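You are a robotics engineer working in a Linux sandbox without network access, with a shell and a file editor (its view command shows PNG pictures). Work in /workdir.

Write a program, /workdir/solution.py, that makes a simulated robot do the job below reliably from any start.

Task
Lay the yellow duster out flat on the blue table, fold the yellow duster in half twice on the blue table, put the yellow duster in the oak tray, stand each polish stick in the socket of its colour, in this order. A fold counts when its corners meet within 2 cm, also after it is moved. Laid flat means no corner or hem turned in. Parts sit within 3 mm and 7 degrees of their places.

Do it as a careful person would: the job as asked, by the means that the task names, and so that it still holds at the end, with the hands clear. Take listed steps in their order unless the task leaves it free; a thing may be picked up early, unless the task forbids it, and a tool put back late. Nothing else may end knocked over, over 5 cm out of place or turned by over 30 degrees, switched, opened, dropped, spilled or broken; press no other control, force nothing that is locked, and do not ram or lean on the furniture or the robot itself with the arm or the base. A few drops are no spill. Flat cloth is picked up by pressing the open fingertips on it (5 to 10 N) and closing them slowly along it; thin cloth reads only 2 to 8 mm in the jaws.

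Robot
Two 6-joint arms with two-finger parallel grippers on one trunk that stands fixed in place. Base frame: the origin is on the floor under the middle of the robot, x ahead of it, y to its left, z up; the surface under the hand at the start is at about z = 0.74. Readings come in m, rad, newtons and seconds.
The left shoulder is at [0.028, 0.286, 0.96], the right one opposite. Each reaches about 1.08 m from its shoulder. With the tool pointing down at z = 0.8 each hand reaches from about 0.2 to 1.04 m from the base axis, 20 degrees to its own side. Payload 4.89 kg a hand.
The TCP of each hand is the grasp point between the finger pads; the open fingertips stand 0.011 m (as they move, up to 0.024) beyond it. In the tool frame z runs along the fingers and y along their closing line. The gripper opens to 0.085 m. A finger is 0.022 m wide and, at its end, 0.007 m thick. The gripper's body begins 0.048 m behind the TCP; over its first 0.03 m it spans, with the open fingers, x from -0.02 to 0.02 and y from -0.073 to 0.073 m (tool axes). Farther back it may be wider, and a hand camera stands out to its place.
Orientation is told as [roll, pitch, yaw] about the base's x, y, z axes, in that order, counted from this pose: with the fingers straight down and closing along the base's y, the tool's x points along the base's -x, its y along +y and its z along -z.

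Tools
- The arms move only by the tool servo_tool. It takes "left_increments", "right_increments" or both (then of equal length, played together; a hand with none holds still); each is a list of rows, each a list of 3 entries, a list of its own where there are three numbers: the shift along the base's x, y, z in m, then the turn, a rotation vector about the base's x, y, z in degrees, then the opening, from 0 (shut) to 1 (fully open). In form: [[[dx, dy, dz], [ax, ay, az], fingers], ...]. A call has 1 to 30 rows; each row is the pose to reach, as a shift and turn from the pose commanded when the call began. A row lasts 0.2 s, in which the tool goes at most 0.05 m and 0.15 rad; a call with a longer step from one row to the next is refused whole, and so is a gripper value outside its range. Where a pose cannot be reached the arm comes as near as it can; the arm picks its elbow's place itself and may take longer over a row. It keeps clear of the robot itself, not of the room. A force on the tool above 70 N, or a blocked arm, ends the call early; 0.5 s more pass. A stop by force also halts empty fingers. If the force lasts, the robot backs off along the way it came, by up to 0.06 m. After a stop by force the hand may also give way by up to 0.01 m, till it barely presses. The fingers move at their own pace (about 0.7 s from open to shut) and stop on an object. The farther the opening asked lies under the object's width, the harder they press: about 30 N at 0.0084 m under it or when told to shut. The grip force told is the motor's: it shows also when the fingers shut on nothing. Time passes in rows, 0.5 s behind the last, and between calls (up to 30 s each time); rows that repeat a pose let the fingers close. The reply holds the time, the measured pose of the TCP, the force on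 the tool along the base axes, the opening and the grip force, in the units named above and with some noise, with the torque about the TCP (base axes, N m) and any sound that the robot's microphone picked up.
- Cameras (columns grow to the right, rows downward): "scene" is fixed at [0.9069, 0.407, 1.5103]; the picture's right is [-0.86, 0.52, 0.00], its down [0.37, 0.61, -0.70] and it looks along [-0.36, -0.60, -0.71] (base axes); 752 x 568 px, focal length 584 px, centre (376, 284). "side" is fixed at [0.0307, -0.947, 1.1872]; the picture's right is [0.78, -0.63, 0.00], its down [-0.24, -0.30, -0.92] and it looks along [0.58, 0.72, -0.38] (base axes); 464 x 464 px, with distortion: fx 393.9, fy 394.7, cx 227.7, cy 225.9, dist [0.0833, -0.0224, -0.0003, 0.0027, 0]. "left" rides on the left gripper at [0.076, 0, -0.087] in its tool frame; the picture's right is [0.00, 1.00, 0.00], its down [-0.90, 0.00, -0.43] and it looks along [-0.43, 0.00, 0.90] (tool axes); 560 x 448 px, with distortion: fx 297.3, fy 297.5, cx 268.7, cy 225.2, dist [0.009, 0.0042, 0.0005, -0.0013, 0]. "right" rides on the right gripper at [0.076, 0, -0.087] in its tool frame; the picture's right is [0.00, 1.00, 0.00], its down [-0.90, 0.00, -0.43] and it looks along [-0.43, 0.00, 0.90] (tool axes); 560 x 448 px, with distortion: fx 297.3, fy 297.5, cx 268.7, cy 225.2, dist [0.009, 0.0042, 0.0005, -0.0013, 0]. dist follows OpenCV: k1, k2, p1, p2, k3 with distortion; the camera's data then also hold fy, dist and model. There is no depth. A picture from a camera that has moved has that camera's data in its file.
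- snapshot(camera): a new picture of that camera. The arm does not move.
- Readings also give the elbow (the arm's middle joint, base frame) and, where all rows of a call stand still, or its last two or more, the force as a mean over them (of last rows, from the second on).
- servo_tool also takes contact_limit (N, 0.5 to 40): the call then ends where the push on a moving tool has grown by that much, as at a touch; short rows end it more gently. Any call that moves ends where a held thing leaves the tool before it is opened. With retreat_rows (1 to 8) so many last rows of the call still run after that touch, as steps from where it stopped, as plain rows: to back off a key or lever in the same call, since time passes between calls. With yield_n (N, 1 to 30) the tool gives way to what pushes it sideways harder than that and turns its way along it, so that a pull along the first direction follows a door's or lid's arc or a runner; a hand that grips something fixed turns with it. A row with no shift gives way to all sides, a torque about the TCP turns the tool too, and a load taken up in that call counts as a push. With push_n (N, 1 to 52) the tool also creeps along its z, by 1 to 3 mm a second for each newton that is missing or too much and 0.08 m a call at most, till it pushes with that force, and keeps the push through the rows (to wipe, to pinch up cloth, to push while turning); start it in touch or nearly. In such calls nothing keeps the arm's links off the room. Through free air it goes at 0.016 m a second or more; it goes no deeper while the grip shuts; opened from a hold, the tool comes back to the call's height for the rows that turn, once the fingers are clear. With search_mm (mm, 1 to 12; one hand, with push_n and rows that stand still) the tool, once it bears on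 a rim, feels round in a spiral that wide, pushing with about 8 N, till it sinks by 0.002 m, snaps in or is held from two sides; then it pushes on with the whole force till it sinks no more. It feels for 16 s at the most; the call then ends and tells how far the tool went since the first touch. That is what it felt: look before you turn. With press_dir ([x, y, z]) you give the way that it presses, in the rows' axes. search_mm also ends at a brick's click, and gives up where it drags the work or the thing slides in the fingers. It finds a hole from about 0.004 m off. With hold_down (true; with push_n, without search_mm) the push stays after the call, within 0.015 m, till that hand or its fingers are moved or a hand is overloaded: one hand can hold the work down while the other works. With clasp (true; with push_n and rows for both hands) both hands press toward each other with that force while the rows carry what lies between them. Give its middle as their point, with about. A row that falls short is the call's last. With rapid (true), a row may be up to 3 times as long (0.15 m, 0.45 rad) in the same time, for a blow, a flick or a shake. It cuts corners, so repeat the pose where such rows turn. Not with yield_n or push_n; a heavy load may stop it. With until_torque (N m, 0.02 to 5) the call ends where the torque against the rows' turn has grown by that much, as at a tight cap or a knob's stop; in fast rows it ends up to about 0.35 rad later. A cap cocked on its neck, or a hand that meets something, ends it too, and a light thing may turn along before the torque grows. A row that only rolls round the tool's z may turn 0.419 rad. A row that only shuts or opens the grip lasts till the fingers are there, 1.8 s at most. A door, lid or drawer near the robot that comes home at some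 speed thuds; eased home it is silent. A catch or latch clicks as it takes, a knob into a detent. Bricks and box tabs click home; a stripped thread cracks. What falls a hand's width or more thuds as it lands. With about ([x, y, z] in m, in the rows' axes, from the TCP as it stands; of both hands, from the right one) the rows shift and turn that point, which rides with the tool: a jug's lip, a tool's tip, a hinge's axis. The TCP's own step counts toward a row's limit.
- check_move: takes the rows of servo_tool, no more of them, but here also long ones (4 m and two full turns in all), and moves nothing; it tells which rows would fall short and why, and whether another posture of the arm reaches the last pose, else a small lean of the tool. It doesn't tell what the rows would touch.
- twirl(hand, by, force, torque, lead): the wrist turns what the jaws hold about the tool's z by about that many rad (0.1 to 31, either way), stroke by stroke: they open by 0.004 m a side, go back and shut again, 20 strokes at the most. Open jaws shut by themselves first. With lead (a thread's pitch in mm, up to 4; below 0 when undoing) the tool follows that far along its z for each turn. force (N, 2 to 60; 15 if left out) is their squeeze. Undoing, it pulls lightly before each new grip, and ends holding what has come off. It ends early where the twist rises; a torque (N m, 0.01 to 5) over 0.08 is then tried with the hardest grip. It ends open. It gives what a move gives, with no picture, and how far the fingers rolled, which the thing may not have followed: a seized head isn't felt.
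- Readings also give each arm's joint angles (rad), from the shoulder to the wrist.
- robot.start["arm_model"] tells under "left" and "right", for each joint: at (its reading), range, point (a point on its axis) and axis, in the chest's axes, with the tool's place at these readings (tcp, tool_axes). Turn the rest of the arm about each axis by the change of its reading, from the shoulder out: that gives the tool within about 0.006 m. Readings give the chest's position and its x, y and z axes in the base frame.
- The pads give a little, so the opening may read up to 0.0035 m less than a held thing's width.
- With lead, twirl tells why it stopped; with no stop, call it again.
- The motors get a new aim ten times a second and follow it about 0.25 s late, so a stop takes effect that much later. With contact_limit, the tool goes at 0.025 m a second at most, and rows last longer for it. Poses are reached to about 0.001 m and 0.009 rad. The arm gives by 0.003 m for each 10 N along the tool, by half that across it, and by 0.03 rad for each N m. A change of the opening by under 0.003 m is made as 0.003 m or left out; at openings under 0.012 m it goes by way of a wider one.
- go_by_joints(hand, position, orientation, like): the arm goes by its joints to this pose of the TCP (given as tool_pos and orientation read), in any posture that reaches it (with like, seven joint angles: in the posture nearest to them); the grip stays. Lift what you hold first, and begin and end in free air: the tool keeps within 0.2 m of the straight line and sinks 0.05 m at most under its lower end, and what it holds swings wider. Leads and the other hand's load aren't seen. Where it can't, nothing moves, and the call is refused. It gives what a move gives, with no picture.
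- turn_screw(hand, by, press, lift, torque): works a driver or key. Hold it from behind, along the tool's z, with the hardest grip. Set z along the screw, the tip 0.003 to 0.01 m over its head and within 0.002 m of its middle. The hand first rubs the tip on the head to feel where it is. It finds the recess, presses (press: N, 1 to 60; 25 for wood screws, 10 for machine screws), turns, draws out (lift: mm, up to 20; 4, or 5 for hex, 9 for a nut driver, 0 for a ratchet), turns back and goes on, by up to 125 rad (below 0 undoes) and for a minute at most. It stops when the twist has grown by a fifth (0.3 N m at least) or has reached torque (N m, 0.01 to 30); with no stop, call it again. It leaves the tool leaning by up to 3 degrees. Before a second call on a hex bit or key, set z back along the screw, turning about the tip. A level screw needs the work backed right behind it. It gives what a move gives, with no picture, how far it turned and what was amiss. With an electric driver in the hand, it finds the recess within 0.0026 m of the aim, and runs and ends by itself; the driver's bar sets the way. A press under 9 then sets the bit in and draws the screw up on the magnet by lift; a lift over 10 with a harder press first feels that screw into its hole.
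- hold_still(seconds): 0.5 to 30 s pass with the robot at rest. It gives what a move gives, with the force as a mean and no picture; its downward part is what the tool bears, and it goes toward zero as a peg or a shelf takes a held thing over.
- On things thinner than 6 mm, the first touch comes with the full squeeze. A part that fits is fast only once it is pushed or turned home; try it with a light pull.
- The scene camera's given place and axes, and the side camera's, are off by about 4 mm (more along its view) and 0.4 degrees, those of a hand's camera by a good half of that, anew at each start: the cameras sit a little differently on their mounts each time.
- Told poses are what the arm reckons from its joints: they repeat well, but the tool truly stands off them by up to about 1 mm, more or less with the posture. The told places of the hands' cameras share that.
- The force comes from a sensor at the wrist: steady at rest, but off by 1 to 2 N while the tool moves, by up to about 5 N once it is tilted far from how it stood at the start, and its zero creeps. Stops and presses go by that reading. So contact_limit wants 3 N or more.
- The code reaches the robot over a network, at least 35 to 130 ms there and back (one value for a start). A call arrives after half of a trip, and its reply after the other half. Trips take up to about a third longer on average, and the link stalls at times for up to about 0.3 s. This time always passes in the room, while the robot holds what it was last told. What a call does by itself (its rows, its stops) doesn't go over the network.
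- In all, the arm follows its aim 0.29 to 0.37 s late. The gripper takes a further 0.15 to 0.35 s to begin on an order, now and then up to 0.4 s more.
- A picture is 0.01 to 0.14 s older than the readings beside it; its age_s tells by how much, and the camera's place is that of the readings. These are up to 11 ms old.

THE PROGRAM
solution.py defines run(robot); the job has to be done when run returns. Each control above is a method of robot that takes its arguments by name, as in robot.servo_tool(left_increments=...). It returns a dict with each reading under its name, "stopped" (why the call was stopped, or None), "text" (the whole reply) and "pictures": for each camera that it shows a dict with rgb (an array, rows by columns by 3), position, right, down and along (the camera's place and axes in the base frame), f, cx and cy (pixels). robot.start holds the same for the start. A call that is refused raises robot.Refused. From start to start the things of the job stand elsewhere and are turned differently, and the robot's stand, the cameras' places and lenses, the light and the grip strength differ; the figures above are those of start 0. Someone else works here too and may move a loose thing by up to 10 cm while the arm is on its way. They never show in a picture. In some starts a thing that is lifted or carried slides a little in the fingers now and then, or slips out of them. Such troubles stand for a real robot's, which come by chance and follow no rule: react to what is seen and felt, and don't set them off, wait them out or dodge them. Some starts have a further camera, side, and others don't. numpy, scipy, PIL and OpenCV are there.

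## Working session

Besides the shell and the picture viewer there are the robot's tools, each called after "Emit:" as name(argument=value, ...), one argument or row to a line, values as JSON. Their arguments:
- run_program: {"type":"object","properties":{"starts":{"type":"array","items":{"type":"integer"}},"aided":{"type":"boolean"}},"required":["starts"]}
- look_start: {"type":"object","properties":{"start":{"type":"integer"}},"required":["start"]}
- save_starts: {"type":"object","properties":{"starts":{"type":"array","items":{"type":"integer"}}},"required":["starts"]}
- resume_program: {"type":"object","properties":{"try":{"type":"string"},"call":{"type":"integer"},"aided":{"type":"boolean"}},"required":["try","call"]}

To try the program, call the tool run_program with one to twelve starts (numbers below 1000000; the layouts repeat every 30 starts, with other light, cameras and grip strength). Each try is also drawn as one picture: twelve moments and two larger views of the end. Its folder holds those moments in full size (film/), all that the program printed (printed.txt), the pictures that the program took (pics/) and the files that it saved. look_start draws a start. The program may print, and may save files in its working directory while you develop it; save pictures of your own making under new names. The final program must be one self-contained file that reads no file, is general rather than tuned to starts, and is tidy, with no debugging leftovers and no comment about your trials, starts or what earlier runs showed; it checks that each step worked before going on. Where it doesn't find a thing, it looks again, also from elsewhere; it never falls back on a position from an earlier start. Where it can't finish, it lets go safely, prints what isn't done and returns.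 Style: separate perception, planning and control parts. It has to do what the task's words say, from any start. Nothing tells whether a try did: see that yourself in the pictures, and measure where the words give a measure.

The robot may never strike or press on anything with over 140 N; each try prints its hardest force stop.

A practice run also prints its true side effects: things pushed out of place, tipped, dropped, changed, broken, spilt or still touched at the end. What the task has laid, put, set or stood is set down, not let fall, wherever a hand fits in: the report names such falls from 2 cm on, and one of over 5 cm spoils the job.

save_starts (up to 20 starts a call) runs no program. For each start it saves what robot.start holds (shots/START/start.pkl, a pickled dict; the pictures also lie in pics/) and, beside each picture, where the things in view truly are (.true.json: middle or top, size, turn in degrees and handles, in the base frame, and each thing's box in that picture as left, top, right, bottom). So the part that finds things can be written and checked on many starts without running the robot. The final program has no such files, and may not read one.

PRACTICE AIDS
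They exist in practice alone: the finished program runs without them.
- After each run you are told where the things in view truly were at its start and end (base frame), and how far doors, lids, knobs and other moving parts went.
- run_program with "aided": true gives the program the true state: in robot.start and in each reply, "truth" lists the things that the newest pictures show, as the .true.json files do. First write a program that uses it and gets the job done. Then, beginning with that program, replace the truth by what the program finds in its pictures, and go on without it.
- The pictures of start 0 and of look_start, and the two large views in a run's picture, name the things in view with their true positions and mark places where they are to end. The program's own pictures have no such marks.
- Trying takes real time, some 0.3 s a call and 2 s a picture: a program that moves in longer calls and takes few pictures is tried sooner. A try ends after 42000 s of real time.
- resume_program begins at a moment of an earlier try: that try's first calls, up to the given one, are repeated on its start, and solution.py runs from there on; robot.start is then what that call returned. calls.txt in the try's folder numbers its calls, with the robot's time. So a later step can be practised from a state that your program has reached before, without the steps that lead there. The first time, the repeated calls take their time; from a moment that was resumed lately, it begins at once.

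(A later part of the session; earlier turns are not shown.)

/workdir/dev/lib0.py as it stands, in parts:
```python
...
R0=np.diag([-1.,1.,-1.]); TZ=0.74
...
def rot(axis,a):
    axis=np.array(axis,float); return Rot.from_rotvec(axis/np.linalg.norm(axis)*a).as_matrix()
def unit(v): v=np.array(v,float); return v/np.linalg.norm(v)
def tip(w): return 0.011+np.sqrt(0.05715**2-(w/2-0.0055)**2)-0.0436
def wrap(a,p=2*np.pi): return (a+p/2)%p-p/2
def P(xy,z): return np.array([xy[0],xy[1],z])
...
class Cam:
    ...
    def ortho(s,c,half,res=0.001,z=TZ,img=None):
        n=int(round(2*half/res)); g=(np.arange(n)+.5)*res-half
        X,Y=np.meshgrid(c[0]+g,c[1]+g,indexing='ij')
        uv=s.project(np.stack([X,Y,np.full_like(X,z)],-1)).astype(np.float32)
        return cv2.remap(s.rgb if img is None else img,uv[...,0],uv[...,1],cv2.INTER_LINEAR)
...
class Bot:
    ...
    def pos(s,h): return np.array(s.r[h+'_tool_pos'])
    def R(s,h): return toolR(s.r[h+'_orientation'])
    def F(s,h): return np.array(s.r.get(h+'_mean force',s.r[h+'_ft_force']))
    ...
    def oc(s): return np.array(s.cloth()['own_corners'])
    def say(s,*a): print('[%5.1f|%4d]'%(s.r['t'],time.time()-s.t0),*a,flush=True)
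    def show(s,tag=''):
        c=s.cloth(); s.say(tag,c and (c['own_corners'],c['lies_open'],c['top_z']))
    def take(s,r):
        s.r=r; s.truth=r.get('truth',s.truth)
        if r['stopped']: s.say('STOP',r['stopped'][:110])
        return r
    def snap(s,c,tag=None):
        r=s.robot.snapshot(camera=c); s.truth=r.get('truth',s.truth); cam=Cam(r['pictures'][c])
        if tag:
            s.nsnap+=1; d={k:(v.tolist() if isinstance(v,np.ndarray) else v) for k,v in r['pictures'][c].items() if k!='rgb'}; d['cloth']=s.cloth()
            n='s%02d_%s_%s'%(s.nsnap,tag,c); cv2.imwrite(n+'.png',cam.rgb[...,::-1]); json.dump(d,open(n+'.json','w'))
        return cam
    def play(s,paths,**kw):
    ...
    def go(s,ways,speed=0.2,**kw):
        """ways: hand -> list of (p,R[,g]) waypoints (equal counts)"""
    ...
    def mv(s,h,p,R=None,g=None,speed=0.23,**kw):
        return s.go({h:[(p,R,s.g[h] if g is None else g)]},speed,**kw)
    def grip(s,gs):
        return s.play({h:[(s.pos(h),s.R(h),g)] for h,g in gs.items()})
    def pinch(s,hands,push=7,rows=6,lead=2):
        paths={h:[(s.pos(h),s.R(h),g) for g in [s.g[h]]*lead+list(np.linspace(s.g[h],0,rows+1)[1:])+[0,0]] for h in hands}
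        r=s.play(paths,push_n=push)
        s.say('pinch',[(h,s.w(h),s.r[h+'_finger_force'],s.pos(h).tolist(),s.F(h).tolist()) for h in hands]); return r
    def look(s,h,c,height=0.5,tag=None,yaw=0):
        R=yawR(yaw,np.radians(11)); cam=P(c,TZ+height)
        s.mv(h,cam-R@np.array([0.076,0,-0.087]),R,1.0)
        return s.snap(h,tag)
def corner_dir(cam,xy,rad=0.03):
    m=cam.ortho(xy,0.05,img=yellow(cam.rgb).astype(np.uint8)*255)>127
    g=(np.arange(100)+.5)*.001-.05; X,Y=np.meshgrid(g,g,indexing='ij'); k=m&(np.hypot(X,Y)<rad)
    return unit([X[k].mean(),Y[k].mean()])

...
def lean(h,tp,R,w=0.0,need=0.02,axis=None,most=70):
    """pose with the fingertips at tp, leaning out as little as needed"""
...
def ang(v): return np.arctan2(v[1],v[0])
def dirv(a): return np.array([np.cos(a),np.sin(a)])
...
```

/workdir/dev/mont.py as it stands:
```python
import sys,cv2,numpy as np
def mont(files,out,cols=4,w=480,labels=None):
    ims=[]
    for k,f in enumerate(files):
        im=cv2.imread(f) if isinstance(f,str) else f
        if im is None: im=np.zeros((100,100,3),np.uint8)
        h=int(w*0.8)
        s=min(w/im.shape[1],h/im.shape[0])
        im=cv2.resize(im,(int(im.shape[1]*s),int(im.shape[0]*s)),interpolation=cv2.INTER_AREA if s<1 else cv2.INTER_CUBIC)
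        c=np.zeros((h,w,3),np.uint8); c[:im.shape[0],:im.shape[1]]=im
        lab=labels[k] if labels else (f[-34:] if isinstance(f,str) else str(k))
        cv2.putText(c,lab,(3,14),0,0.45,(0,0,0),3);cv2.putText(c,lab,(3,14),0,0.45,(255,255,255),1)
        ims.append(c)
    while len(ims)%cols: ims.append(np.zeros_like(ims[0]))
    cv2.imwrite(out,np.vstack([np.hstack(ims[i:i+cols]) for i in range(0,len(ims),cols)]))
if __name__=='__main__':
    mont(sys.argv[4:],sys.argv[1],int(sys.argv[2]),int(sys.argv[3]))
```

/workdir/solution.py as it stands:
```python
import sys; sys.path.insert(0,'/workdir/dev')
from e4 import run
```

View /workdir/v/a.jpg

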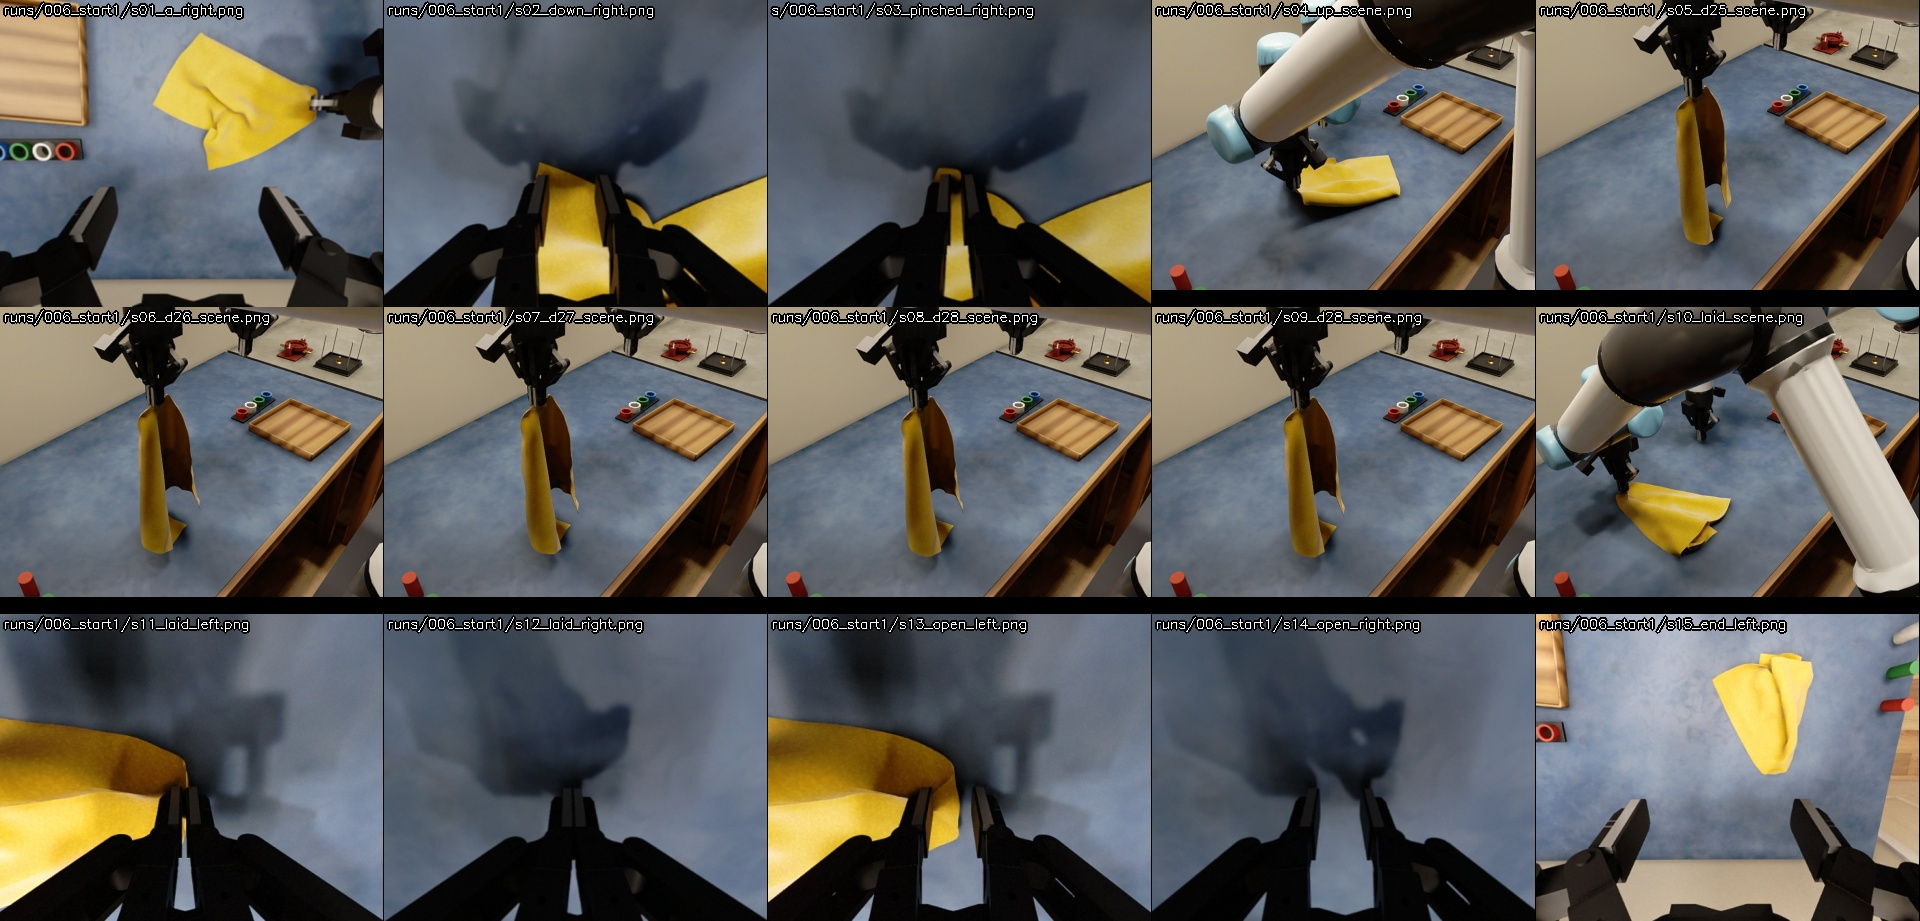

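```bash
cd /workdir; cat > dev/e4.py <<'E'
from lib0 import *
@guarded
def run(robot):
    b=Bot(robot); b.take(robot.hold_still(seconds=0.5)); h='right'
    def st(t): b.say('  ',t,b.w(h),b.r[h+'_finger_force'],round(b.pos(h)[2],4),b.F(h),b.r[h+'_ft_torque'])
    def rows(gs,**kw): b.play({h:[(b.pos(h),b.R(h),g) for g in gs]},**kw)
    for i,mode in enumerate(['direct7','steps7','direct4','nopush','direct10']):
        b.mv(h,P(b.pos(h),0.92),None,0.4); cam=b.snap(h); oc=b.oc(); k=oc[3][:2]; e=unit(oc[2][:2]-k)
        if i==0: b.mv(h,P(k,0.92),R0,0.4); cam=b.snap(h)
        u=corner_dir(cam,k); a=ang(u); e=dirv(a+np.pi/4); n=dirv(a-np.pi/4)
        w=0.03; q=k+e*0.016+n*(0.004+w/2); b.say(mode,k,a)
        b.down({h:(q,wrap(ang(e),np.pi))},w); g=w/0.085
        push={'direct7':7,'steps7':7,'direct4':4,'nopush':6,'direct10':10}[mode]
        rows([g]*4,push_n=push); st('pressed')
        if mode.startswith('direct'): rows([0],push_n=push); st('shut')
        elif mode=='nopush':
            b.play({h:[(b.pos(h)-[0,0,0.0015],b.R(h),0)]}); st('shut')
        else:
            for ww in (0.023,0.016,0): rows([ww/0.085],push_n=push); st(ww)
        b.snap(h,mode)
        b.take(robot.hold_still(seconds=1)); st('held')
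        b.mv(h,b.pos(h)+[0,0,0.004],None,0); st('up4')
        b.mv(h,b.pos(h)+[0,0,0.04],None,0,speed=0.06); st('up44'); b.snap(h,mode+'up'); b.say('   corner',b.oc()[3])
        b.mv(h,b.pos(h)-[0,0,0.036],None,0,speed=0.06); b.grip({h:0.4}); b.mv(h,b.pos(h)+[0,0,0.05]); b.snap(h,mode+'free'); b.say('   corner',b.oc()[3])
E
sed -i 's/e3/e4/' solution.py
```

```text
(no output)
```

Emit:
resume_program(
  try="005_start1",
  call=33,
  aided=true,
)

```text
start 1: the program ran to its end; ended at 160 s after 75 calls; force stops 0; side effects: duster is still touched; picture: runs/007_start1/film.png
truly, at the start (base frame, m): yellow duster middle [0.486, 0.227, 0.758], its own corners [[0.535, 0.279, 0.741], [0.533, 0.14, 0.741], [0.447, 0.232, 0.782], [0.448, 0.306, 0.741]], 35% lying open; blue table top [0.648, -0.055, 0.74], turned -90.0 degrees; duster tray top [0.464, -0.326, 0.745], turned -95.0 degrees; red polish stick middle [0.619, 0.07, 0.77], turned -119.0 degrees; white polish stick middle [0.634, 0.364, 0.77], turned -109.0 degrees; green polish stick middle [0.709, 0.196, 0.77], turned -141.0 degrees; blue polish stick middle [0.727, 0.38, 0.77], turned 157.0 degrees; oak tray middle [0.464, -0.326, 0.754], turned -95.0 degrees; polish stick stand middle [0.638, -0.345, 0.754], turned -90.0 degrees
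truly, at the end (base frame, m): yellow duster middle [0.54, 0.083, 0.747], its own corners [[0.717, 0.056, 0.741], [0.54, 0.242, 0.746], [0.521, 0.021, 0.741], [0.507, -0.106, 0.741]], 71% lying open; blue table top [0.648, -0.055, 0.74], turned -90.0 degrees; duster tray top [0.464, -0.326, 0.745], turned -95.0 degrees; red polish stick middle [0.578, 0.51, 0.77], turned -87.0 degrees; white polish stick middle [0.438, 0.51, 0.77], turned -103.0 degrees; green polish stick middle [0.508, 0.51, 0.77], turned -123.0 degrees; oak tray middle [0.464, -0.326, 0.754], turned -95.0 degrees; polish stick stand middle [0.638, -0.345, 0.754], turned -90.0 degrees
```

```bash
cd /workdir; d=$(ls -d runs/* | tail -1); echo $d; cut -c1-200 $d/log.txt; python3 dev/mont.py v/a.jpg 6 300 $d/s*.png
```

```text
runs/007_start1
[ 74.0|  24] direct7 [0.54, -0.086] 1.766
[ 77.7|  44]    pressed 0.03 0.1 0.765 [-0.85, -0.23, 3.94] [-0.02, -0.02, 0.0]
[ 83.3|  73]    shut 0.001 0.5 0.765 [0.3, 0.5, 7.6] [0.07, -0.02, -0.02]
[ 85.0|  82]    held 0.001 0.7 0.765 [0.25, 0.62, 7.95] [0.08, -0.01, -0.02]
[ 86.2|  87] STOP stopped in row 1 (right hand): the held thing left the tool; the commanded pose is now the measured one
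[ 86.2|  87]    up4 0.0 0.0 0.766 [-0.2, -0.2, 0.7] [0.03, -0.01, -0.01]
[ 87.7|  95]    up44 0.0 0.0 0.806 [-0.7, 0.3, -0.6] [-0.04, -0.1, -0.03]
[ 87.7|  97]    corner [0.536, -0.089, 0.741]
[ 91.9| 120]    corner [0.536, -0.089, 0.741]
[ 93.3| 128] steps7 [0.536, -0.089] 1.676
[ 96.4| 144]    pressed 0.031 0.5 0.765 [-0.42, -0.65, 3.0] [0.06, 0.04, 0.02]
[ 97.7| 152]    0.023 0.021 1.4 0.765 [0.4, -0.5, 7.4] [0.09, 0.13, 0.0]
[ 99.0| 160]    0.016 0.015 1.2 0.765 [-0.8, -0.6, 8.5] [-0.02, 0.13, 0.0]
[100.7| 171]    0 0.002 36.2 0.765 [0.8, -0.2, 5.9] [0.15, 0.0, 0.02]
[102.3| 183]    held 0.002 35.5 0.765 [0.79, -0.17, 6.0] [0.15, -0.02, 0.01]
[103.2| 190]    up4 0.002 36.3 0.767 [-0.7, -0.3, 1.0] [0.06, -0.07, 0.01]
[104.7| 202]    up44 0.002 35.8 0.807 [-0.1, 0.7, -0.1] [-0.09, 0.01, 0.0]
[104.7| 203]    corner [0.53, -0.081, 0.77]
[108.7| 227]    corner [0.523, -0.097, 0.741]
[110.1| 235] direct4 [0.523, -0.097] 1.375
[113.4| 253]    pressed 0.03 0.4 0.765 [-0.22, -0.44, 1.61] [0.05, -0.06, -0.01]
[119.0| 287]    shut 0.002 4.3 0.765 [0.2, -0.5, 4.3] [0.13, -0.02, -0.02]
[120.7| 298]    held 0.002 4.4 0.765 [0.08, -0.56, 4.1] [0.15, -0.07, -0.02]
[121.6| 304]    up4 0.002 4.2 0.769 [-0.6, 0.0, 1.0] [0.02, -0.09, -0.02]
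[123.1| 313]    up44 0.002 4.1 0.809 [-0.1, -0.3, 0.1] [0.06, 0.0, -0.02]
[123.1| 314]    corner [0.52, -0.087, 0.771]
[127.3| 336]    corner [0.522, -0.1, 0.741]
[128.7| 343] nopush [0.522, -0.1] 1.358
[131.7| 361]    pressed 0.03 0.0 0.765 [-0.17, -0.06, 2.68] [-0.04, 0.06, -0.01]
[133.6| 372]    shut 0.004 8.2 0.765 [-0.6, 0.3, 10.7] [-0.04, 0.03, 0.0]
[135.2| 382]    held 0.004 8.0 0.765 [-0.6, 0.68, 10.56] [-0.07, 0.0, 0.01]
[136.1| 388]    up4 0.002 4.0 0.765 [-0.6, 1.4, 2.6] [-0.17, -0.11, -0.02]
[137.7| 395]    up44 0.002 3.3 0.806 [-0.2, 0.1, 0.6] [0.01, -0.03, -0.02]
[137.7| 396]    corner [0.519, -0.09, 0.771]
[141.6| 417]    corner [0.531, -0.095, 0.741]
[143.0| 425] direct10 [0.531, -0.095] 1.377
[146.1| 440]    pressed 0.031 1.3 0.764 [-0.67, -0.23, 6.39] [-0.07, 0.12, -0.01]
[151.8| 476]    shut 0.001 1.8 0.765 [-2.3, -2.0, 11.3] [0.12, 0.08, -0.01]
[153.4| 489]    held 0.001 1.9 0.765 [-2.19, -1.56, 10.98] [0.06, 0.05, 0.0]
[154.3| 497]    up4 0.0 0.9 0.766 [0.0, -0.8, 2.3] [0.11, 0.03, -0.01]
[155.9| 505]    up44 0.0 0.1 0.806 [0.5, -0.3, 0.7] [0.05, 0.07, -0.02]
[155.9| 506]    corner [0.507, -0.106, 0.741]
[160.1| 531]    corner [0.507, -0.106, 0.741]
```

View /workdir/v/a.jpg

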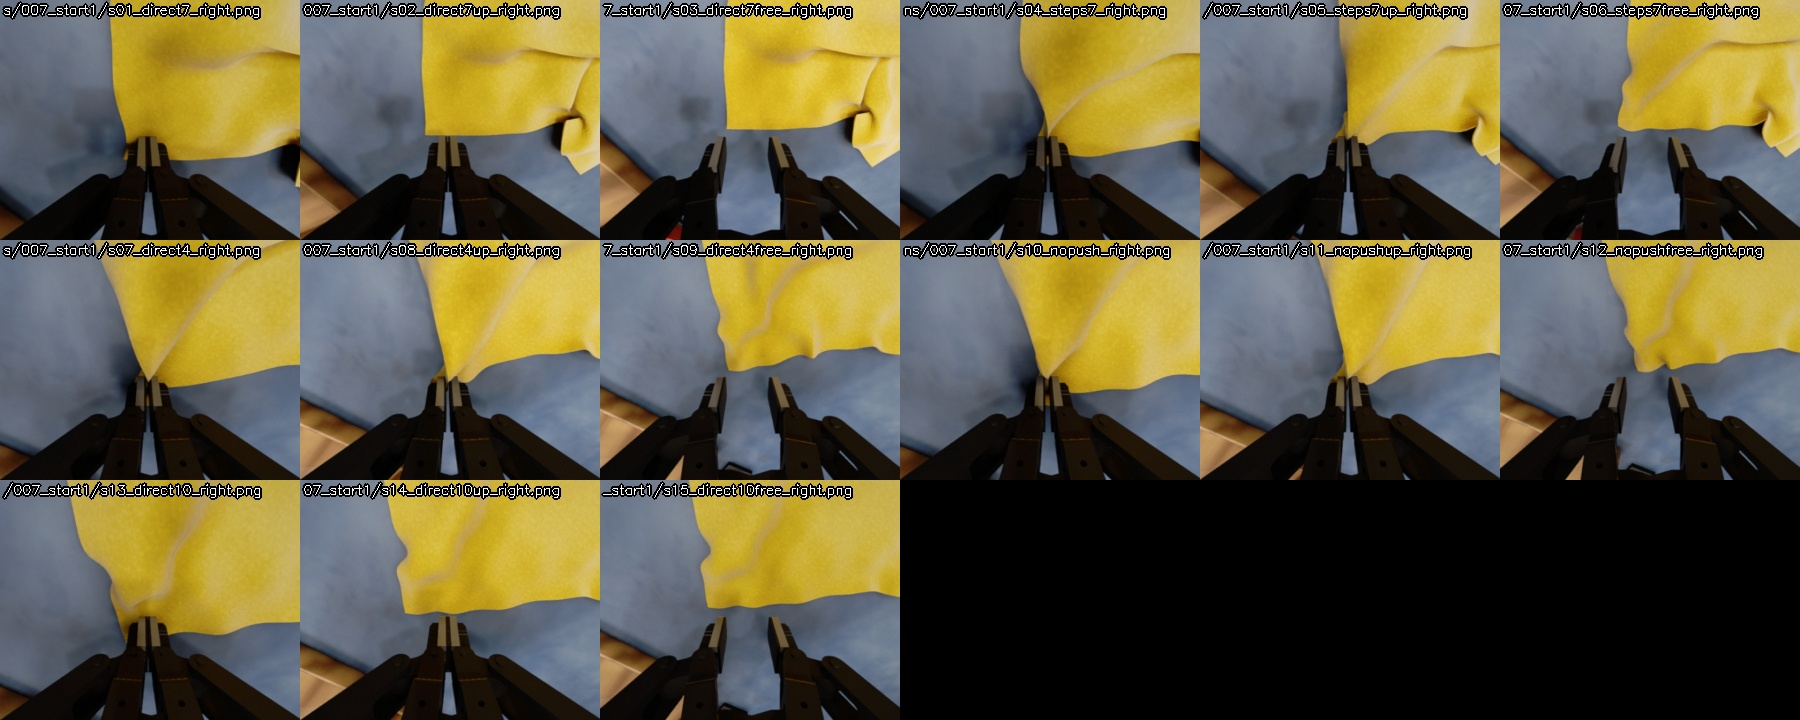

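```bash
cd /workdir
cat > dev/e5.py <<'E'
from lib0 import *
@guarded
def run(robot):
    b=Bot(robot); h='right'
    def rows(ws,**kw):
        t=b.r['t']; b.play({h:[(b.pos(h),b.R(h),w/85) for w in ws]},**kw)
        return '%s->w%.1f F%.1f %.1fs'%(ws,b.w(h)*1000,b.r[h+'_finger_force'],b.r['t']-t)
    for w in (85,40,30,24,20,16,13):
        rows([w]); b.say('air',w,rows([0]))
    rows([30]); b.say('air',rows([23,16,0,0,0]))
    b.mv(h,[0.62,-0.3,0.78],R0,30/85)
    for push in (7,4):
      for seq in ([[0]],[[16],[0]],[[23,16,0,0,0]],[[13],[0]],[[20],[0]],[[8],[0]],[[4],[0]]):
        b.mv(h,[0.62,-0.3,0.768],R0,30/85); rows([30]); rows([30]*4,push_n=push)
        out=[rows(s,push_n=push) for s in seq]
        if b.r[h+'_finger_force']<15: out.append('again '+rows([0])); out.append('via '+rows([4,0]))
        b.say('table',push,*out)
E
sed -i 's/e4/e5/' solution.py
```

```text
(no output)
```

Emit:
run_program(
  starts=[0,30],
)

```text
start 0: the program ran to its end; ended at 124 s after 87 calls; force stops 0; side effects: none; picture: runs/008_start0/film.png
truly, at the start (base frame, m): yellow duster middle [0.487, -0.053, 0.76], its own corners [[0.517, 0.044, 0.742], [0.574, -0.115, 0.741], [0.405, -0.068, 0.77], [0.454, 0.042, 0.741]], 35% lying open; blue table top [0.698, -0.255, 0.74], turned -90.0 degrees; duster tray top [0.517, -0.584, 0.745], turned -97.0 degrees; red polish stick middle [0.795, 0.106, 0.77], turned 141.0 degrees; white polish stick middle [0.885, -0.003, 0.77], turned 74.0 degrees; green polish stick middle [0.699, 0.087, 0.77], turned -125.0 degrees; blue polish stick middle [0.632, 0.179, 0.77], turned -30.0 degrees; polish stick stand middle [0.688, -0.545, 0.754], turned -90.0 degrees; oak tray middle [0.517, -0.584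, 0.754], turned -97.0 degrees
truly, at the end (base frame, m): yellow duster middle [0.487, -0.053, 0.76], its own corners [[0.517, 0.044, 0.742], [0.574, -0.115, 0.741], [0.405, -0.068, 0.77], [0.454, 0.042, 0.741]], 35% lying open; blue table top [0.698, -0.255, 0.74], turned -90.0 degrees; duster tray top [0.517, -0.584, 0.745], turned -97.0 degrees; red polish stick middle [0.795, 0.106, 0.77], turned 141.0 degrees; white polish stick middle [0.885, -0.003, 0.77], turned 74.0 degrees; green polish stick middle [0.699, 0.087, 0.77], turned -125.0 degrees; blue polish stick middle [0.632, 0.179, 0.77], turned -30.0 degrees; polish stick stand middle [0.688, -0.545, 0.754], turned -90.0 degrees; oak tray middle [0.517, -0.584, 0.754], turned -97.0 degrees

start 30: the program ran to its end; ended at 143 s after 87 calls; force stops 0; side effects: none; picture: runs/008_start30/film.png
truly, at the start (base frame, m): yellow duster middle [0.487, -0.053, 0.76], its own corners [[0.517, 0.044, 0.742], [0.574, -0.115, 0.741], [0.405, -0.068, 0.77], [0.454, 0.042, 0.741]], 35% lying open; blue table top [0.698, -0.255, 0.74], turned -90.0 degrees; duster tray top [0.517, -0.584, 0.745], turned -97.0 degrees; red polish stick middle [0.795, 0.106, 0.77], turned 141.0 degrees; white polish stick middle [0.885, -0.003, 0.77], turned 74.0 degrees; green polish stick middle [0.699, 0.087, 0.77], turned -125.0 degrees; blue polish stick middle [0.632, 0.179, 0.77], turned -30.0 degrees; polish stick stand middle [0.688, -0.545, 0.754], turned -90.0 degrees; oak tray middle [0.517, -0.584, 0.754], turned -97.0 degrees
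truly, at the end (base frame, m): yellow duster middle [0.487, -0.053, 0.76], its own corners [[0.517, 0.044, 0.742], [0.574, -0.115, 0.741], [0.405, -0.068, 0.77], [0.454, 0.042, 0.741]], 35% lying open; blue table top [0.698, -0.255, 0.74], turned -90.0 degrees; duster tray top [0.517, -0.584, 0.745], turned -97.0 degrees; red polish stick middle [0.795, 0.106, 0.77], turned 141.0 degrees; white polish stick middle [0.885, -0.003, 0.77], turned 74.0 degrees; green polish stick middle [0.699, 0.087, 0.77], turned -125.0 degrees; blue polish stick middle [0.632, 0.179, 0.77], turned -30.0 degrees; polish stick stand middle [0.688, -0.545, 0.754], turned -90.0 degrees; oak tray middle [0.517, -0.584, 0.754], turned -97.0 degrees
```

```bash
cd /workdir; for d in $(ls -d runs/* | tail -2); do echo $d; cut -c13-200 $d/log.txt; done
```

```text
runs/008_start0
 air 85 [0]->w0.0 F24.3 1.7s
 air 40 [0]->w0.0 F23.5 1.5s
 air 30 [0]->w0.0 F24.5 1.3s
 air 24 [0]->w0.0 F24.5 1.4s
 air 20 [0]->w0.0 F24.1 1.6s
 air 16 [0]->w0.0 F23.9 1.5s
 air 13 [0]->w0.0 F24.1 1.3s
 air [23, 16, 0, 0, 0]->w0.0 F22.7 2.3s
 table 7 [0]->w0.0 F23.3 1.5s
 table 7 [16]->w16.0 F0.1 2.0s [0]->w0.0 F24.2 1.7s
 table 7 [23, 16, 0, 0, 0]->w0.0 F22.5 2.6s
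 table 7 [13]->w12.3 F0.0 2.5s [0]->w0.4 F1.0 1.4s again [0]->w0.4 F0.7 0.9s via [4, 0]->w0.0 F24.7 2.1s
 table 7 [20]->w20.3 F1.2 1.4s [0]->w0.0 F24.1 1.5s
 table 7 [8]->w8.4 F0.2 1.7s [0]->w0.0 F4.8 1.1s again [0]->w0.0 F4.8 0.8s via [4, 0]->w0.0 F24.4 2.1s
 table 7 [4]->w3.6 F0.1 2.4s [0]->w0.0 F24.0 1.3s
 table 4 [0]->w0.0 F24.4 1.8s
 table 4 [16]->w11.2 F0.8 2.3s [0]->w0.0 F21.4 1.3s
 table 4 [23, 16, 0, 0, 0]->w0.0 F21.4 2.3s
 table 4 [13]->w12.0 F0.9 1.6s [0]->w0.0 F23.9 1.3s
 table 4 [20]->w19.9 F0.1 1.8s [0]->w0.0 F23.2 1.3s
 table 4 [8]->w7.2 F0.1 1.4s [0]->w0.0 F21.6 1.1s
 table 4 [4]->w4.0 F0.0 1.4s [0]->w0.0 F23.9 1.3s
runs/008_start30
 air 85 [0]->w0.0 F27.1 1.8s
 air 40 [0]->w0.0 F27.3 1.6s
 air 30 [0]->w0.0 F27.2 1.3s
 air 24 [0]->w0.0 F27.3 1.3s
 air 20 [0]->w0.0 F27.4 1.3s
 air 16 [0]->w0.0 F27.4 1.4s
 air 13 [0]->w0.0 F27.1 1.6s
 air [23, 16, 0, 0, 0]->w0.0 F26.3 2.4s
 table 7 [0]->w0.0 F27.5 1.6s
 table 7 [16]->w16.0 F0.8 1.5s [0]->w0.0 F25.5 1.3s
 table 7 [23, 16, 0, 0, 0]->w0.0 F27.1 3.0s
 table 7 [13]->w13.3 F0.3 1.3s [0]->w0.0 F27.8 1.4s
 table 7 [20]->w20.3 F1.7 1.6s [0]->w0.0 F26.6 1.7s
 table 7 [8]->w7.4 F0.1 5.7s [0]->w0.0 F9.3 5.8s again [0]->w0.0 F9.4 0.9s via [4, 0]->w0.0 F27.0 2.4s
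 table 7 [4]->w3.5 F0.1 1.7s [0]->w0.0 F27.3 1.4s
 table 4 [0]->w0.0 F27.1 2.4s
 table 4 [16]->w16.4 F1.6 1.5s [0]->w0.0 F25.1 1.4s
 table 4 [23, 16, 0, 0, 0]->w0.0 F27.3 3.3s
 table 4 [13]->w12.9 F0.8 1.5s [0]->w0.0 F26.9 1.6s
 table 4 [20]->w19.9 F0.1 1.3s [0]->w0.0 F25.6 2.0s
 table 4 [8]->w8.2 F0.1 2.0s [0]->w0.0 F6.9 5.7s again [0]->w0.0 F8.2 1.0s via [4, 0]->w0.0 F27.7 2.2s
 table 4 [4]->w3.5 F0.1 1.9s [0]->w0.0 F27.3 1.5s
```

```bash
cd /workdir
cat >> dev/lib0.py <<'E'
def _pinch2(s,hands,push=6,step=0.005):
    w0=min(s.g[h] for h in hands)*0.085; t=s.r['t']
    steps=[w for w in np.arange(w0-step,0.0135,-step)]
    def rows(hs,ws): s.play({h:[(s.pos(h),s.R(h),w/0.085) for w in ws] for h in hs},push_n=push)
    rows(hands,[w0]*5+steps+[0,0])
    out=[(s.w(h),s.r[h+'_finger_force']) for h in hands]
    for i in range(3):
        weak=[h for h in hands if s.r[h+'_finger_force']<15]
        if not weak: break
        for h in weak: rows([h],[s.w(h)+0.0035,0,0])
        out+=[(s.w(h),s.r[h+'_finger_force']) for h in weak]
    s.say('pinch %.1fs'%(s.r['t']-t),out)
    return all(s.w(h)>0.001 for h in hands)
Bot.pinch=_pinch2
E
sed -i 's/w=0.03; q=k+e\*0.016/w=0.036; q=k+e*0.016/' dev/e3.py; sed -i 's/e5/e3/' solution.py
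```

```text
(no output)
```

Emit:
resume_program(
  try="005_start1",
  call=33,
  aided=true,
)

```text
start 1: the program ran to its end; ended at 112 s after 26 calls; force stops 0; side effects: none; picture: runs/009_start1/film.png
truly, at the start (base frame, m): yellow duster middle [0.486, 0.227, 0.758], its own corners [[0.535, 0.279, 0.741], [0.533, 0.14, 0.741], [0.447, 0.232, 0.782], [0.448, 0.306, 0.741]], 35% lying open; blue table top [0.648, -0.055, 0.74], turned -90.0 degrees; duster tray top [0.464, -0.326, 0.745], turned -95.0 degrees; red polish stick middle [0.619, 0.07, 0.77], turned -119.0 degrees; white polish stick middle [0.634, 0.364, 0.77], turned -109.0 degrees; green polish stick middle [0.709, 0.196, 0.77], turned -141.0 degrees; blue polish stick middle [0.727, 0.38, 0.77], turned 157.0 degrees; oak tray middle [0.464, -0.326, 0.754], turned -95.0 degrees; polish stick stand middle [0.638, -0.345, 0.754], turned -90.0 degrees
truly, at the end (base frame, m): yellow duster middle [0.624, 0.132, 0.743], its own corners [[0.73, -0.014, 0.741], [0.726, 0.246, 0.76], [0.474, 0.271, 0.741], [0.502, -0.024, 0.741]], 86% lying open; blue table top [0.648, -0.055, 0.74], turned -90.0 degrees; duster tray top [0.464, -0.326, 0.745], turned -95.0 degrees; red polish stick middle [0.578, 0.51, 0.77], turned -87.0 degrees; white polish stick middle [0.438, 0.51, 0.77], turned -103.0 degrees; green polish stick middle [0.508, 0.51, 0.77], turned -123.0 degrees; blue polish stick middle [0.368, 0.51, 0.77], turned 161.0 degrees; oak tray middle [0.464, -0.326, 0.754], turned -95.0 degrees
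```

```bash
cd /workdir; d=$(ls -d runs/* | tail -1); echo $d; cut -c1-200 $d/log.txt; python3 dev/mont.py v/a.jpg 5 340 $d/s*.png
```

```text
runs/009_start1
[ 70.7|   7] start ([[0.689, 0.038, 0.741], [0.54, 0.242, 0.746], [0.526, 0.029, 0.741], [0.54, -0.086, 0.741]], 0.63, 0.774)
[ 70.7|   7] yaw 2.202
[ 85.8|  89] pinch 10.5s [(0.0063, 7.4), (0.0023, 33.6)]
[ 85.8|  90] [0.539, 0.254, 0.751] [0.663, 0.039, 0.741] 0.248
[ 89.6| 116] up ([[0.48, -0.022, 1.074], [0.474, 0.24, 1.066], [0.49, 0.252, 0.819], [0.458, -0.022, 0.861]], 0.18, 1.094)
[ 91.2| 127] 0.25 [-0.26, -0.15, -0.79] [-0.49, 0.13, 0.32] 0.002 0.002 [-0.0, 0.251, 0.001]
[ 91.2| 128]  ([[0.481, -0.027, 1.075], [0.474, 0.245, 1.067], [0.488, 0.255, 0.82], [0.462, -0.027, 0.857]], 0.15, 1.096)
[ 92.9| 138] 0.26 [-0.82, -0.92, -0.37] [-0.58, 1.63, 0.48] 0.002 0.002 [0.001, 0.258, 0.0]
[ 92.9| 139]  ([[0.481, -0.028, 1.073], [0.474, 0.25, 1.068], [0.485, 0.257, 0.822], [0.464, -0.027, 0.857]], 0.13, 1.097)
[ 94.5| 149] 0.27 [-0.11, -4.81, 0.12] [-0.29, 5.6, -0.39] 0.002 0.002 [-0.001, 0.268, 0.0]
[ 94.5| 150]  ([[0.481, -0.028, 1.071], [0.467, 0.253, 1.074], [0.475, 0.268, 0.831], [0.486, -0.019, 0.844]], 0.13, 1.095)
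[100.4| 192] laid ([[0.729, -0.024, 0.74], [0.718, 0.253, 0.747], [0.474, 0.271, 0.741], [0.502, -0.024, 0.741]], 0.84, 0.764)
[104.2| 215] free ([[0.73, -0.014, 0.741], [0.726, 0.246, 0.76], [0.474, 0.271, 0.741], [0.502, -0.024, 0.741]], 0.86, 0.76)
[111.7| 229] end ([[0.73, -0.014, 0.741], [0.726, 0.246, 0.76], [0.474, 0.271, 0.741], [0.502, -0.024, 0.741]], 0.86, 0.76)
```

View /workdir/v/a.jpg

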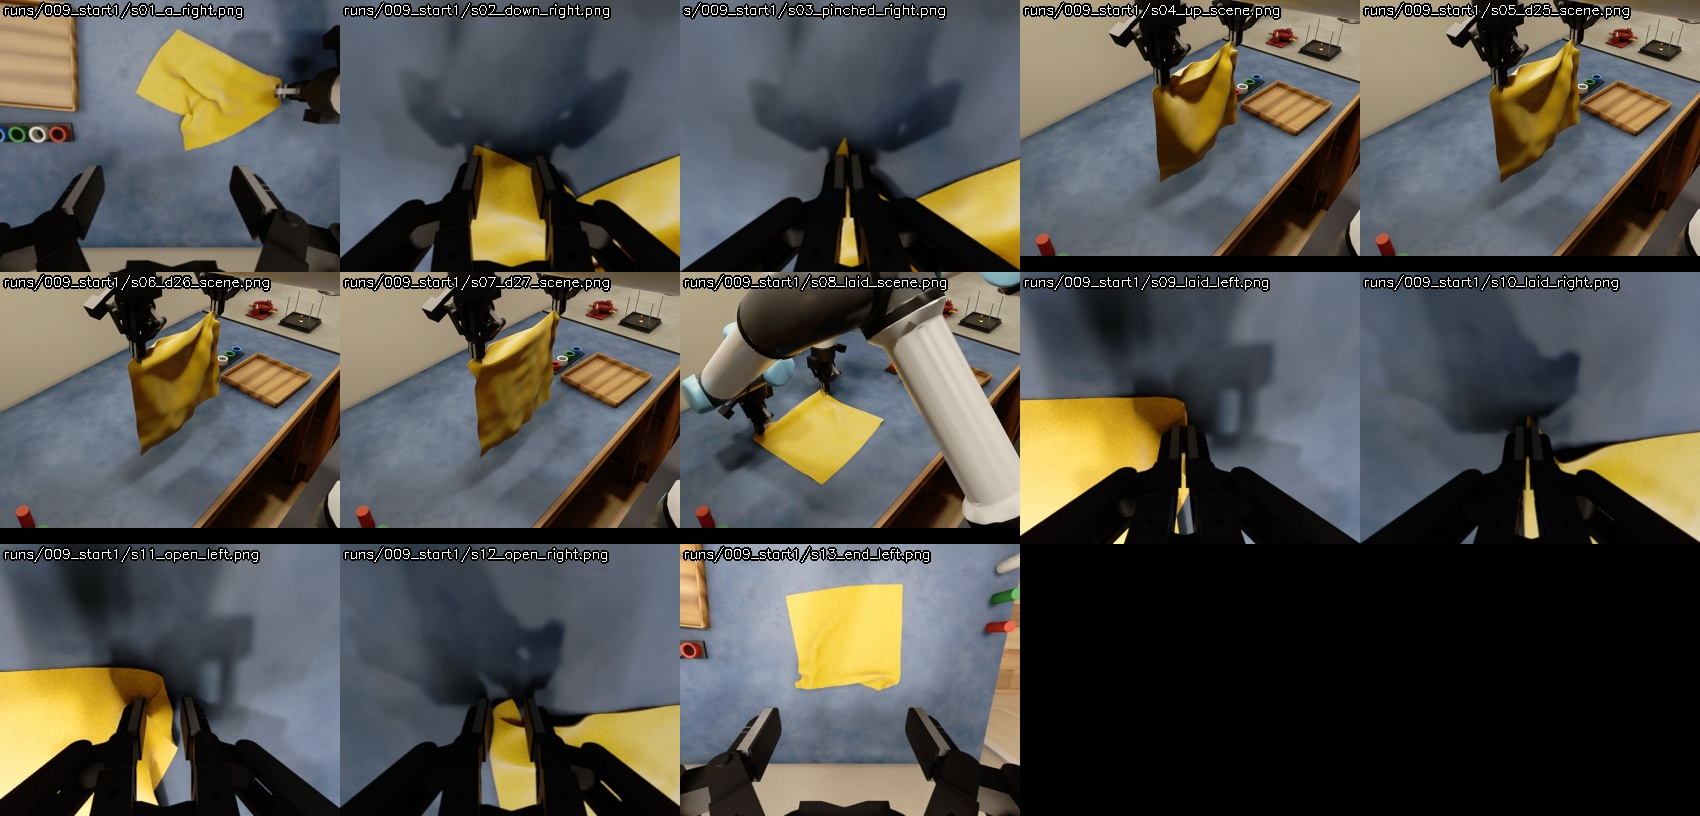

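```bash
cd /workdir
tail -2 runs/009_start1/calls.txt; cat >> dev/lib0.py <<'E'
def perp(v): return np.array([-v[1],v[0]])
def tipslerp(b,ways,speed=0.15,**kw):
    """ways: hand -> [(tip point, R)]"""
    return b.go({h:[lean(h,q,R) for q,R in w] for h,w in ways.items()},speed,**kw)
def outward_yaw(closing,out):
    """yaw whose closing line is `closing` and whose camera stands toward `out`"""
    a=ang(closing)-np.pi/2
    return wrap(a if -dirv(a)@out>=0 else a+np.pi)
def unpinch(b,outs,w=0.04,push=3):
    hs=list(outs)
    b.play({h:[(b.pos(h),b.R(h),0)]*5 for h in hs},push_n=push)
    b.play({h:[(b.pos(h)+P(outs[h],0)*ww/2,b.R(h),ww/0.085) for ww in np.linspace(0.014,w,5)] for h in hs},push_n=push)
    b.say('unpinched',[(b.w(h),b.F(h).tolist(),b.pos(h)[2]) for h in hs])
    b.go({h:[(b.pos(h)+[0,0,0.07],None)] for h in hs},0.15)
def cornerpics(b,tag,c,h='left'):
    cam=b.look(h,c,0.42); o=cam.ortho(c,0.22,0.0008); b.nsnap+=1; cv2.imwrite('s%02d_%s_ortho.png'%(b.nsnap,tag),o[...,::-1]); b.show(tag)
    oc=b.oc(); b.say('  sides',np.linalg.norm(oc-np.roll(oc,1,0),axis=1))
E
cat > dev/e6.py <<'E'
from lib0 import *
def relay(b,i,j,style,C):
    oc=b.oc()[:,:2]
    if oc[i][1]<oc[j][1]: i,j=j,i
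    e=unit(oc[i]-oc[j]); n=perp(e); n*=np.sign(n@(oc.mean(0)-oc[i])); w=0.034
    spec={};outs={}
    for h,k,ein in(('left',oc[i],-e),('right',oc[j],e)):
        if style=='A': q=k+ein*(0.005+w/2)+n*0.014; cl=ein; cam=np.array([-1.,0])
        if style=='B': q=k+n*(0.005+w/2)+ein*0.014; cl=n; cam=-ein
        if style=='C': u=unit(ein+n); q=k+u*0.03; cl=unit(ein-n); cam=-ein
        if style=='D': u=unit(ein+n); q=k+u*(0.010+w/2); cl=u; cam=-ein
        spec[h]=(q,outward_yaw(cl,cam)); outs[h]=-cl if style!='C' else 0*cl
    b.down(spec,w); ok=b.pinch(['left','right'])
    if not ok:
        b.grip({'left':.4,'right':.4}); b.go({h:[(b.pos(h)+[0,0,0.07],None)] for h in spec}); b.park('right'); return
    m=np.array([np.sign(-n[0]),0.]); turn=wrap(ang(m)-ang(-n)); d=np.linalg.norm(spec['left'][0]-spec['right'][0])-(w if style=='A' else 0.6*w if style in'CD' else 0)*0+0.0
    d={'A':d-0.006,'B':d-0.002,'C':d-0.008,'D':d-0.004}[style]
    Rs={h:rot([0,0,1],turn)@b.R(h) for h in spec}; sg={'left':1,'right':-1}
    def at(s,z): return {h:(P(C+m*s+np.array([0,sg[h]*d/2]),TZ+z),Rs[h]) for h in spec}
    def run(pts,speed): tipslerp(b,{h:[p[h] for p in pts] for h in spec},speed)
    run([{h:(b.tippos(h)+[0,0,0.05],b.R(h)) for h in spec},at(-0.13,0.33)],0.15); b.snap('scene','hang'+style); b.say('hang',b.F('left'),b.F('right'),b.w('left'),b.w('right'))
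    run([at(-0.16,0.29),at(-0.12,0.24),at(0.11,0.03),at(0.135,0.025),at(0.135,0.006)],0.12); b.snap('left','laid'+style)
    unpinch(b,{h:(rot([0,0,1],turn)@P(outs[h],0))[:2] for h in spec}); b.park('right')
    cornerpics(b,style,C)
@guarded
def run(robot):
    b=Bot(robot); b.take(robot.hold_still(seconds=0.5)); b.snap('left'); C=np.array([0.58,0.1])
    st={0:'AB',1:'CD'}[int(open('/workdir/dev/variant').read())]
    relay(b,2,3,st[0],C); relay(b,0,1,st[1],C)
E
echo 0 > dev/variant; sed -i 's/e3/e6/' solution.py
```

```text
58 111.7 s servo_tool
59 111.8 s snapshot
```

Emit:
resume_program(
  try="009_start1",
  call=59,
  aided=true,
)

```text
start 1: the program ran to its end; ended at 164 s after 20 calls; force stops 0; side effects: none; picture: runs/010_start1/film.png
truly, at the start (base frame, m): yellow duster middle [0.486, 0.227, 0.758], its own corners [[0.535, 0.279, 0.741], [0.533, 0.14, 0.741], [0.447, 0.232, 0.782], [0.448, 0.306, 0.741]], 35% lying open; blue table top [0.648, -0.055, 0.74], turned -90.0 degrees; duster tray top [0.464, -0.326, 0.745], turned -95.0 degrees; red polish stick middle [0.619, 0.07, 0.77], turned -119.0 degrees; white polish stick middle [0.634, 0.364, 0.77], turned -109.0 degrees; green polish stick middle [0.709, 0.196, 0.77], turned -141.0 degrees; blue polish stick middle [0.727, 0.38, 0.77], turned 157.0 degrees; oak tray middle [0.464, -0.326, 0.754], turned -95.0 degrees; polish stick stand middle [0.638, -0.345, 0.754], turned -90.0 degrees
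truly, at the end (base frame, m): yellow duster middle [0.642, 0.116, 0.743], its own corners [[0.757, -0.024, 0.741], [0.719, 0.223, 0.742], [0.494, 0.255, 0.741], [0.519, -0.038, 0.741]], 83% lying open; blue table top [0.648, -0.055, 0.74], turned -90.0 degrees; duster tray top [0.464, -0.326, 0.745], turned -95.0 degrees; red polish stick middle [0.578, 0.51, 0.77], turned -87.0 degrees; white polish stick middle [0.438, 0.51, 0.77], turned -103.0 degrees; green polish stick middle [0.508, 0.51, 0.77], turned -123.0 degrees; oak tray middle [0.464, -0.326, 0.754], turned -95.0 degrees
```

```bash
cd /workdir; d=runs/010_start1; cut -c1-200 $d/log.txt; python3 dev/mont.py v/a.jpg 3 560 $d/s*.png
```

```text
[121.6|  32] pinch 4.8s [(0.0, 28.5), (0.0, 28.9)]
[143.0| 146] pinch 9.8s [(0.002, 36.4), (0.0043, 4.6), (0.0023, 35.6)]
[146.7| 171] hang [-0.8, 0.6, -1.2] [-0.2, -0.3, 0.9] 0.002 0.002
[155.2| 226] unpinched [(0.0396, [-0.5, 0.6, 0.2], np.float64(0.7691)), (0.0403, [-0.7, -0.3, 0.3], np.float64(0.767))]
[163.8| 246] B ([[0.757, -0.024, 0.741], [0.719, 0.223, 0.742], [0.494, 0.255, 0.741], [0.519, -0.038, 0.741]], 0.83, 0.759)
[163.8| 246]   sides [0.238, 0.25, 0.227, 0.294]
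```

View /workdir/v/a.jpg

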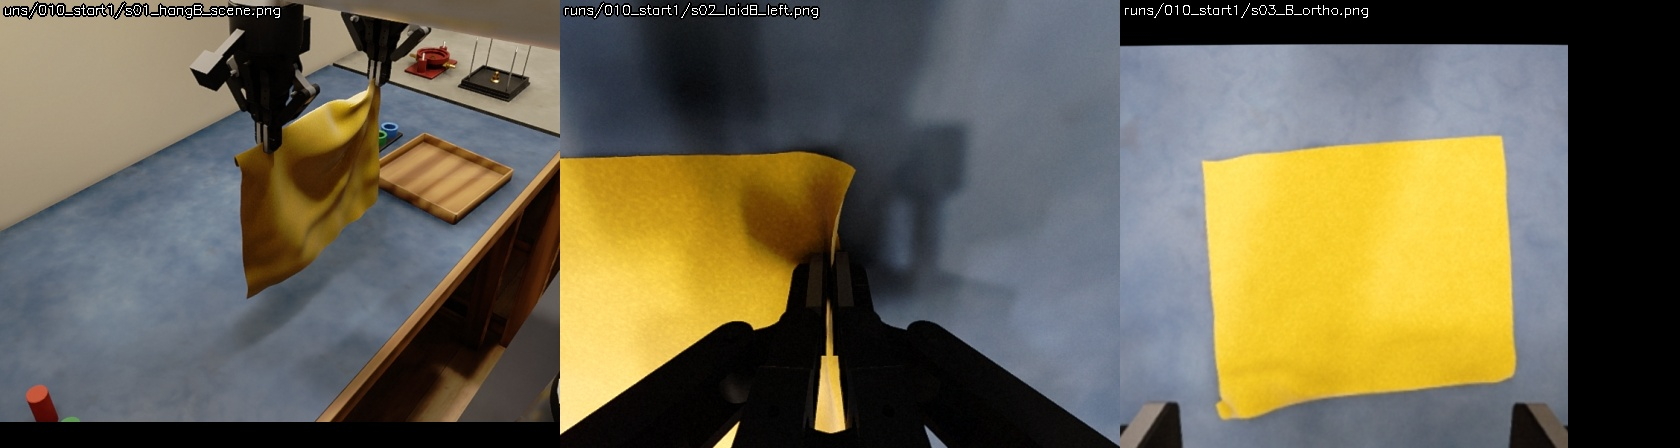

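```bash
cd /workdir; cat > dev/e7.py <<'E'
from lib0 import *
@guarded
def run(robot):
    b=Bot(robot); b.take(robot.hold_still(seconds=0.5)); b.snap('left'); h='left'
    def rows(ws,**kw): b.play({h:[(b.pos(h),b.R(h),w/0.085) for w in ws]},**kw)
    tests=[(34,6,5),(34,10,5),(46,6,5),(46,10,5),(34,3,5),(26,8,4),(34,8,3.2),(60,6,8),(34,14,5),(46,8,50),(34,7,7),(40,5,4)]
    spots=[(0.2,0.15),(0.5,0.15),(0.8,0.15),(0.2,0.42),(0.5,0.42),(0.8,0.42),(0.2,0.7),(0.5,0.7),(0.8,0.7),(0.35,0.28),(0.65,0.28),(0.35,0.56)]
    for i,((w,push,step),(s,t)) in enumerate(zip(tests,spots)):
        w/=1000; step/=1000; oc=b.oc()[:,:2]; q=oc[2]+(oc[3]-oc[2])*s+(oc[1]-oc[2])*t
        b.down({h:(q,0 if i%2 else np.pi/2)},w)
        rows([w]*10,push_n=push); F=b.F(h)[2]; T=b.r[h+'_ft_torque']; z=b.pos(h)[2]; t0=b.r['t']
        rows(list(np.arange(w-step,0.0135,-step))+[0,0],push_n=push); out=(b.w(h),b.r[h+'_finger_force'],b.F(h)[2]); dt=b.r['t']-t0; b.snap(h,'t%d'%i)
        rows([0.02,0.03,w+0.004],push_n=push)
        b.say(i,w,push,step,'pressed',F,T,z,'shut %.1fs'%dt,*out,'open F',b.F(h)[2],b.pos(h)[2])
        b.mv(h,b.pos(h)+[0,0,0.06]); b.snap(h)
    cornerpics(b,'end',[0.63,0.11])
E
sed -i 's/e6/e7/' solution.py; tail -1 runs/010_start1/calls.txt
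```

```text
79 163.8 s snapshot
```

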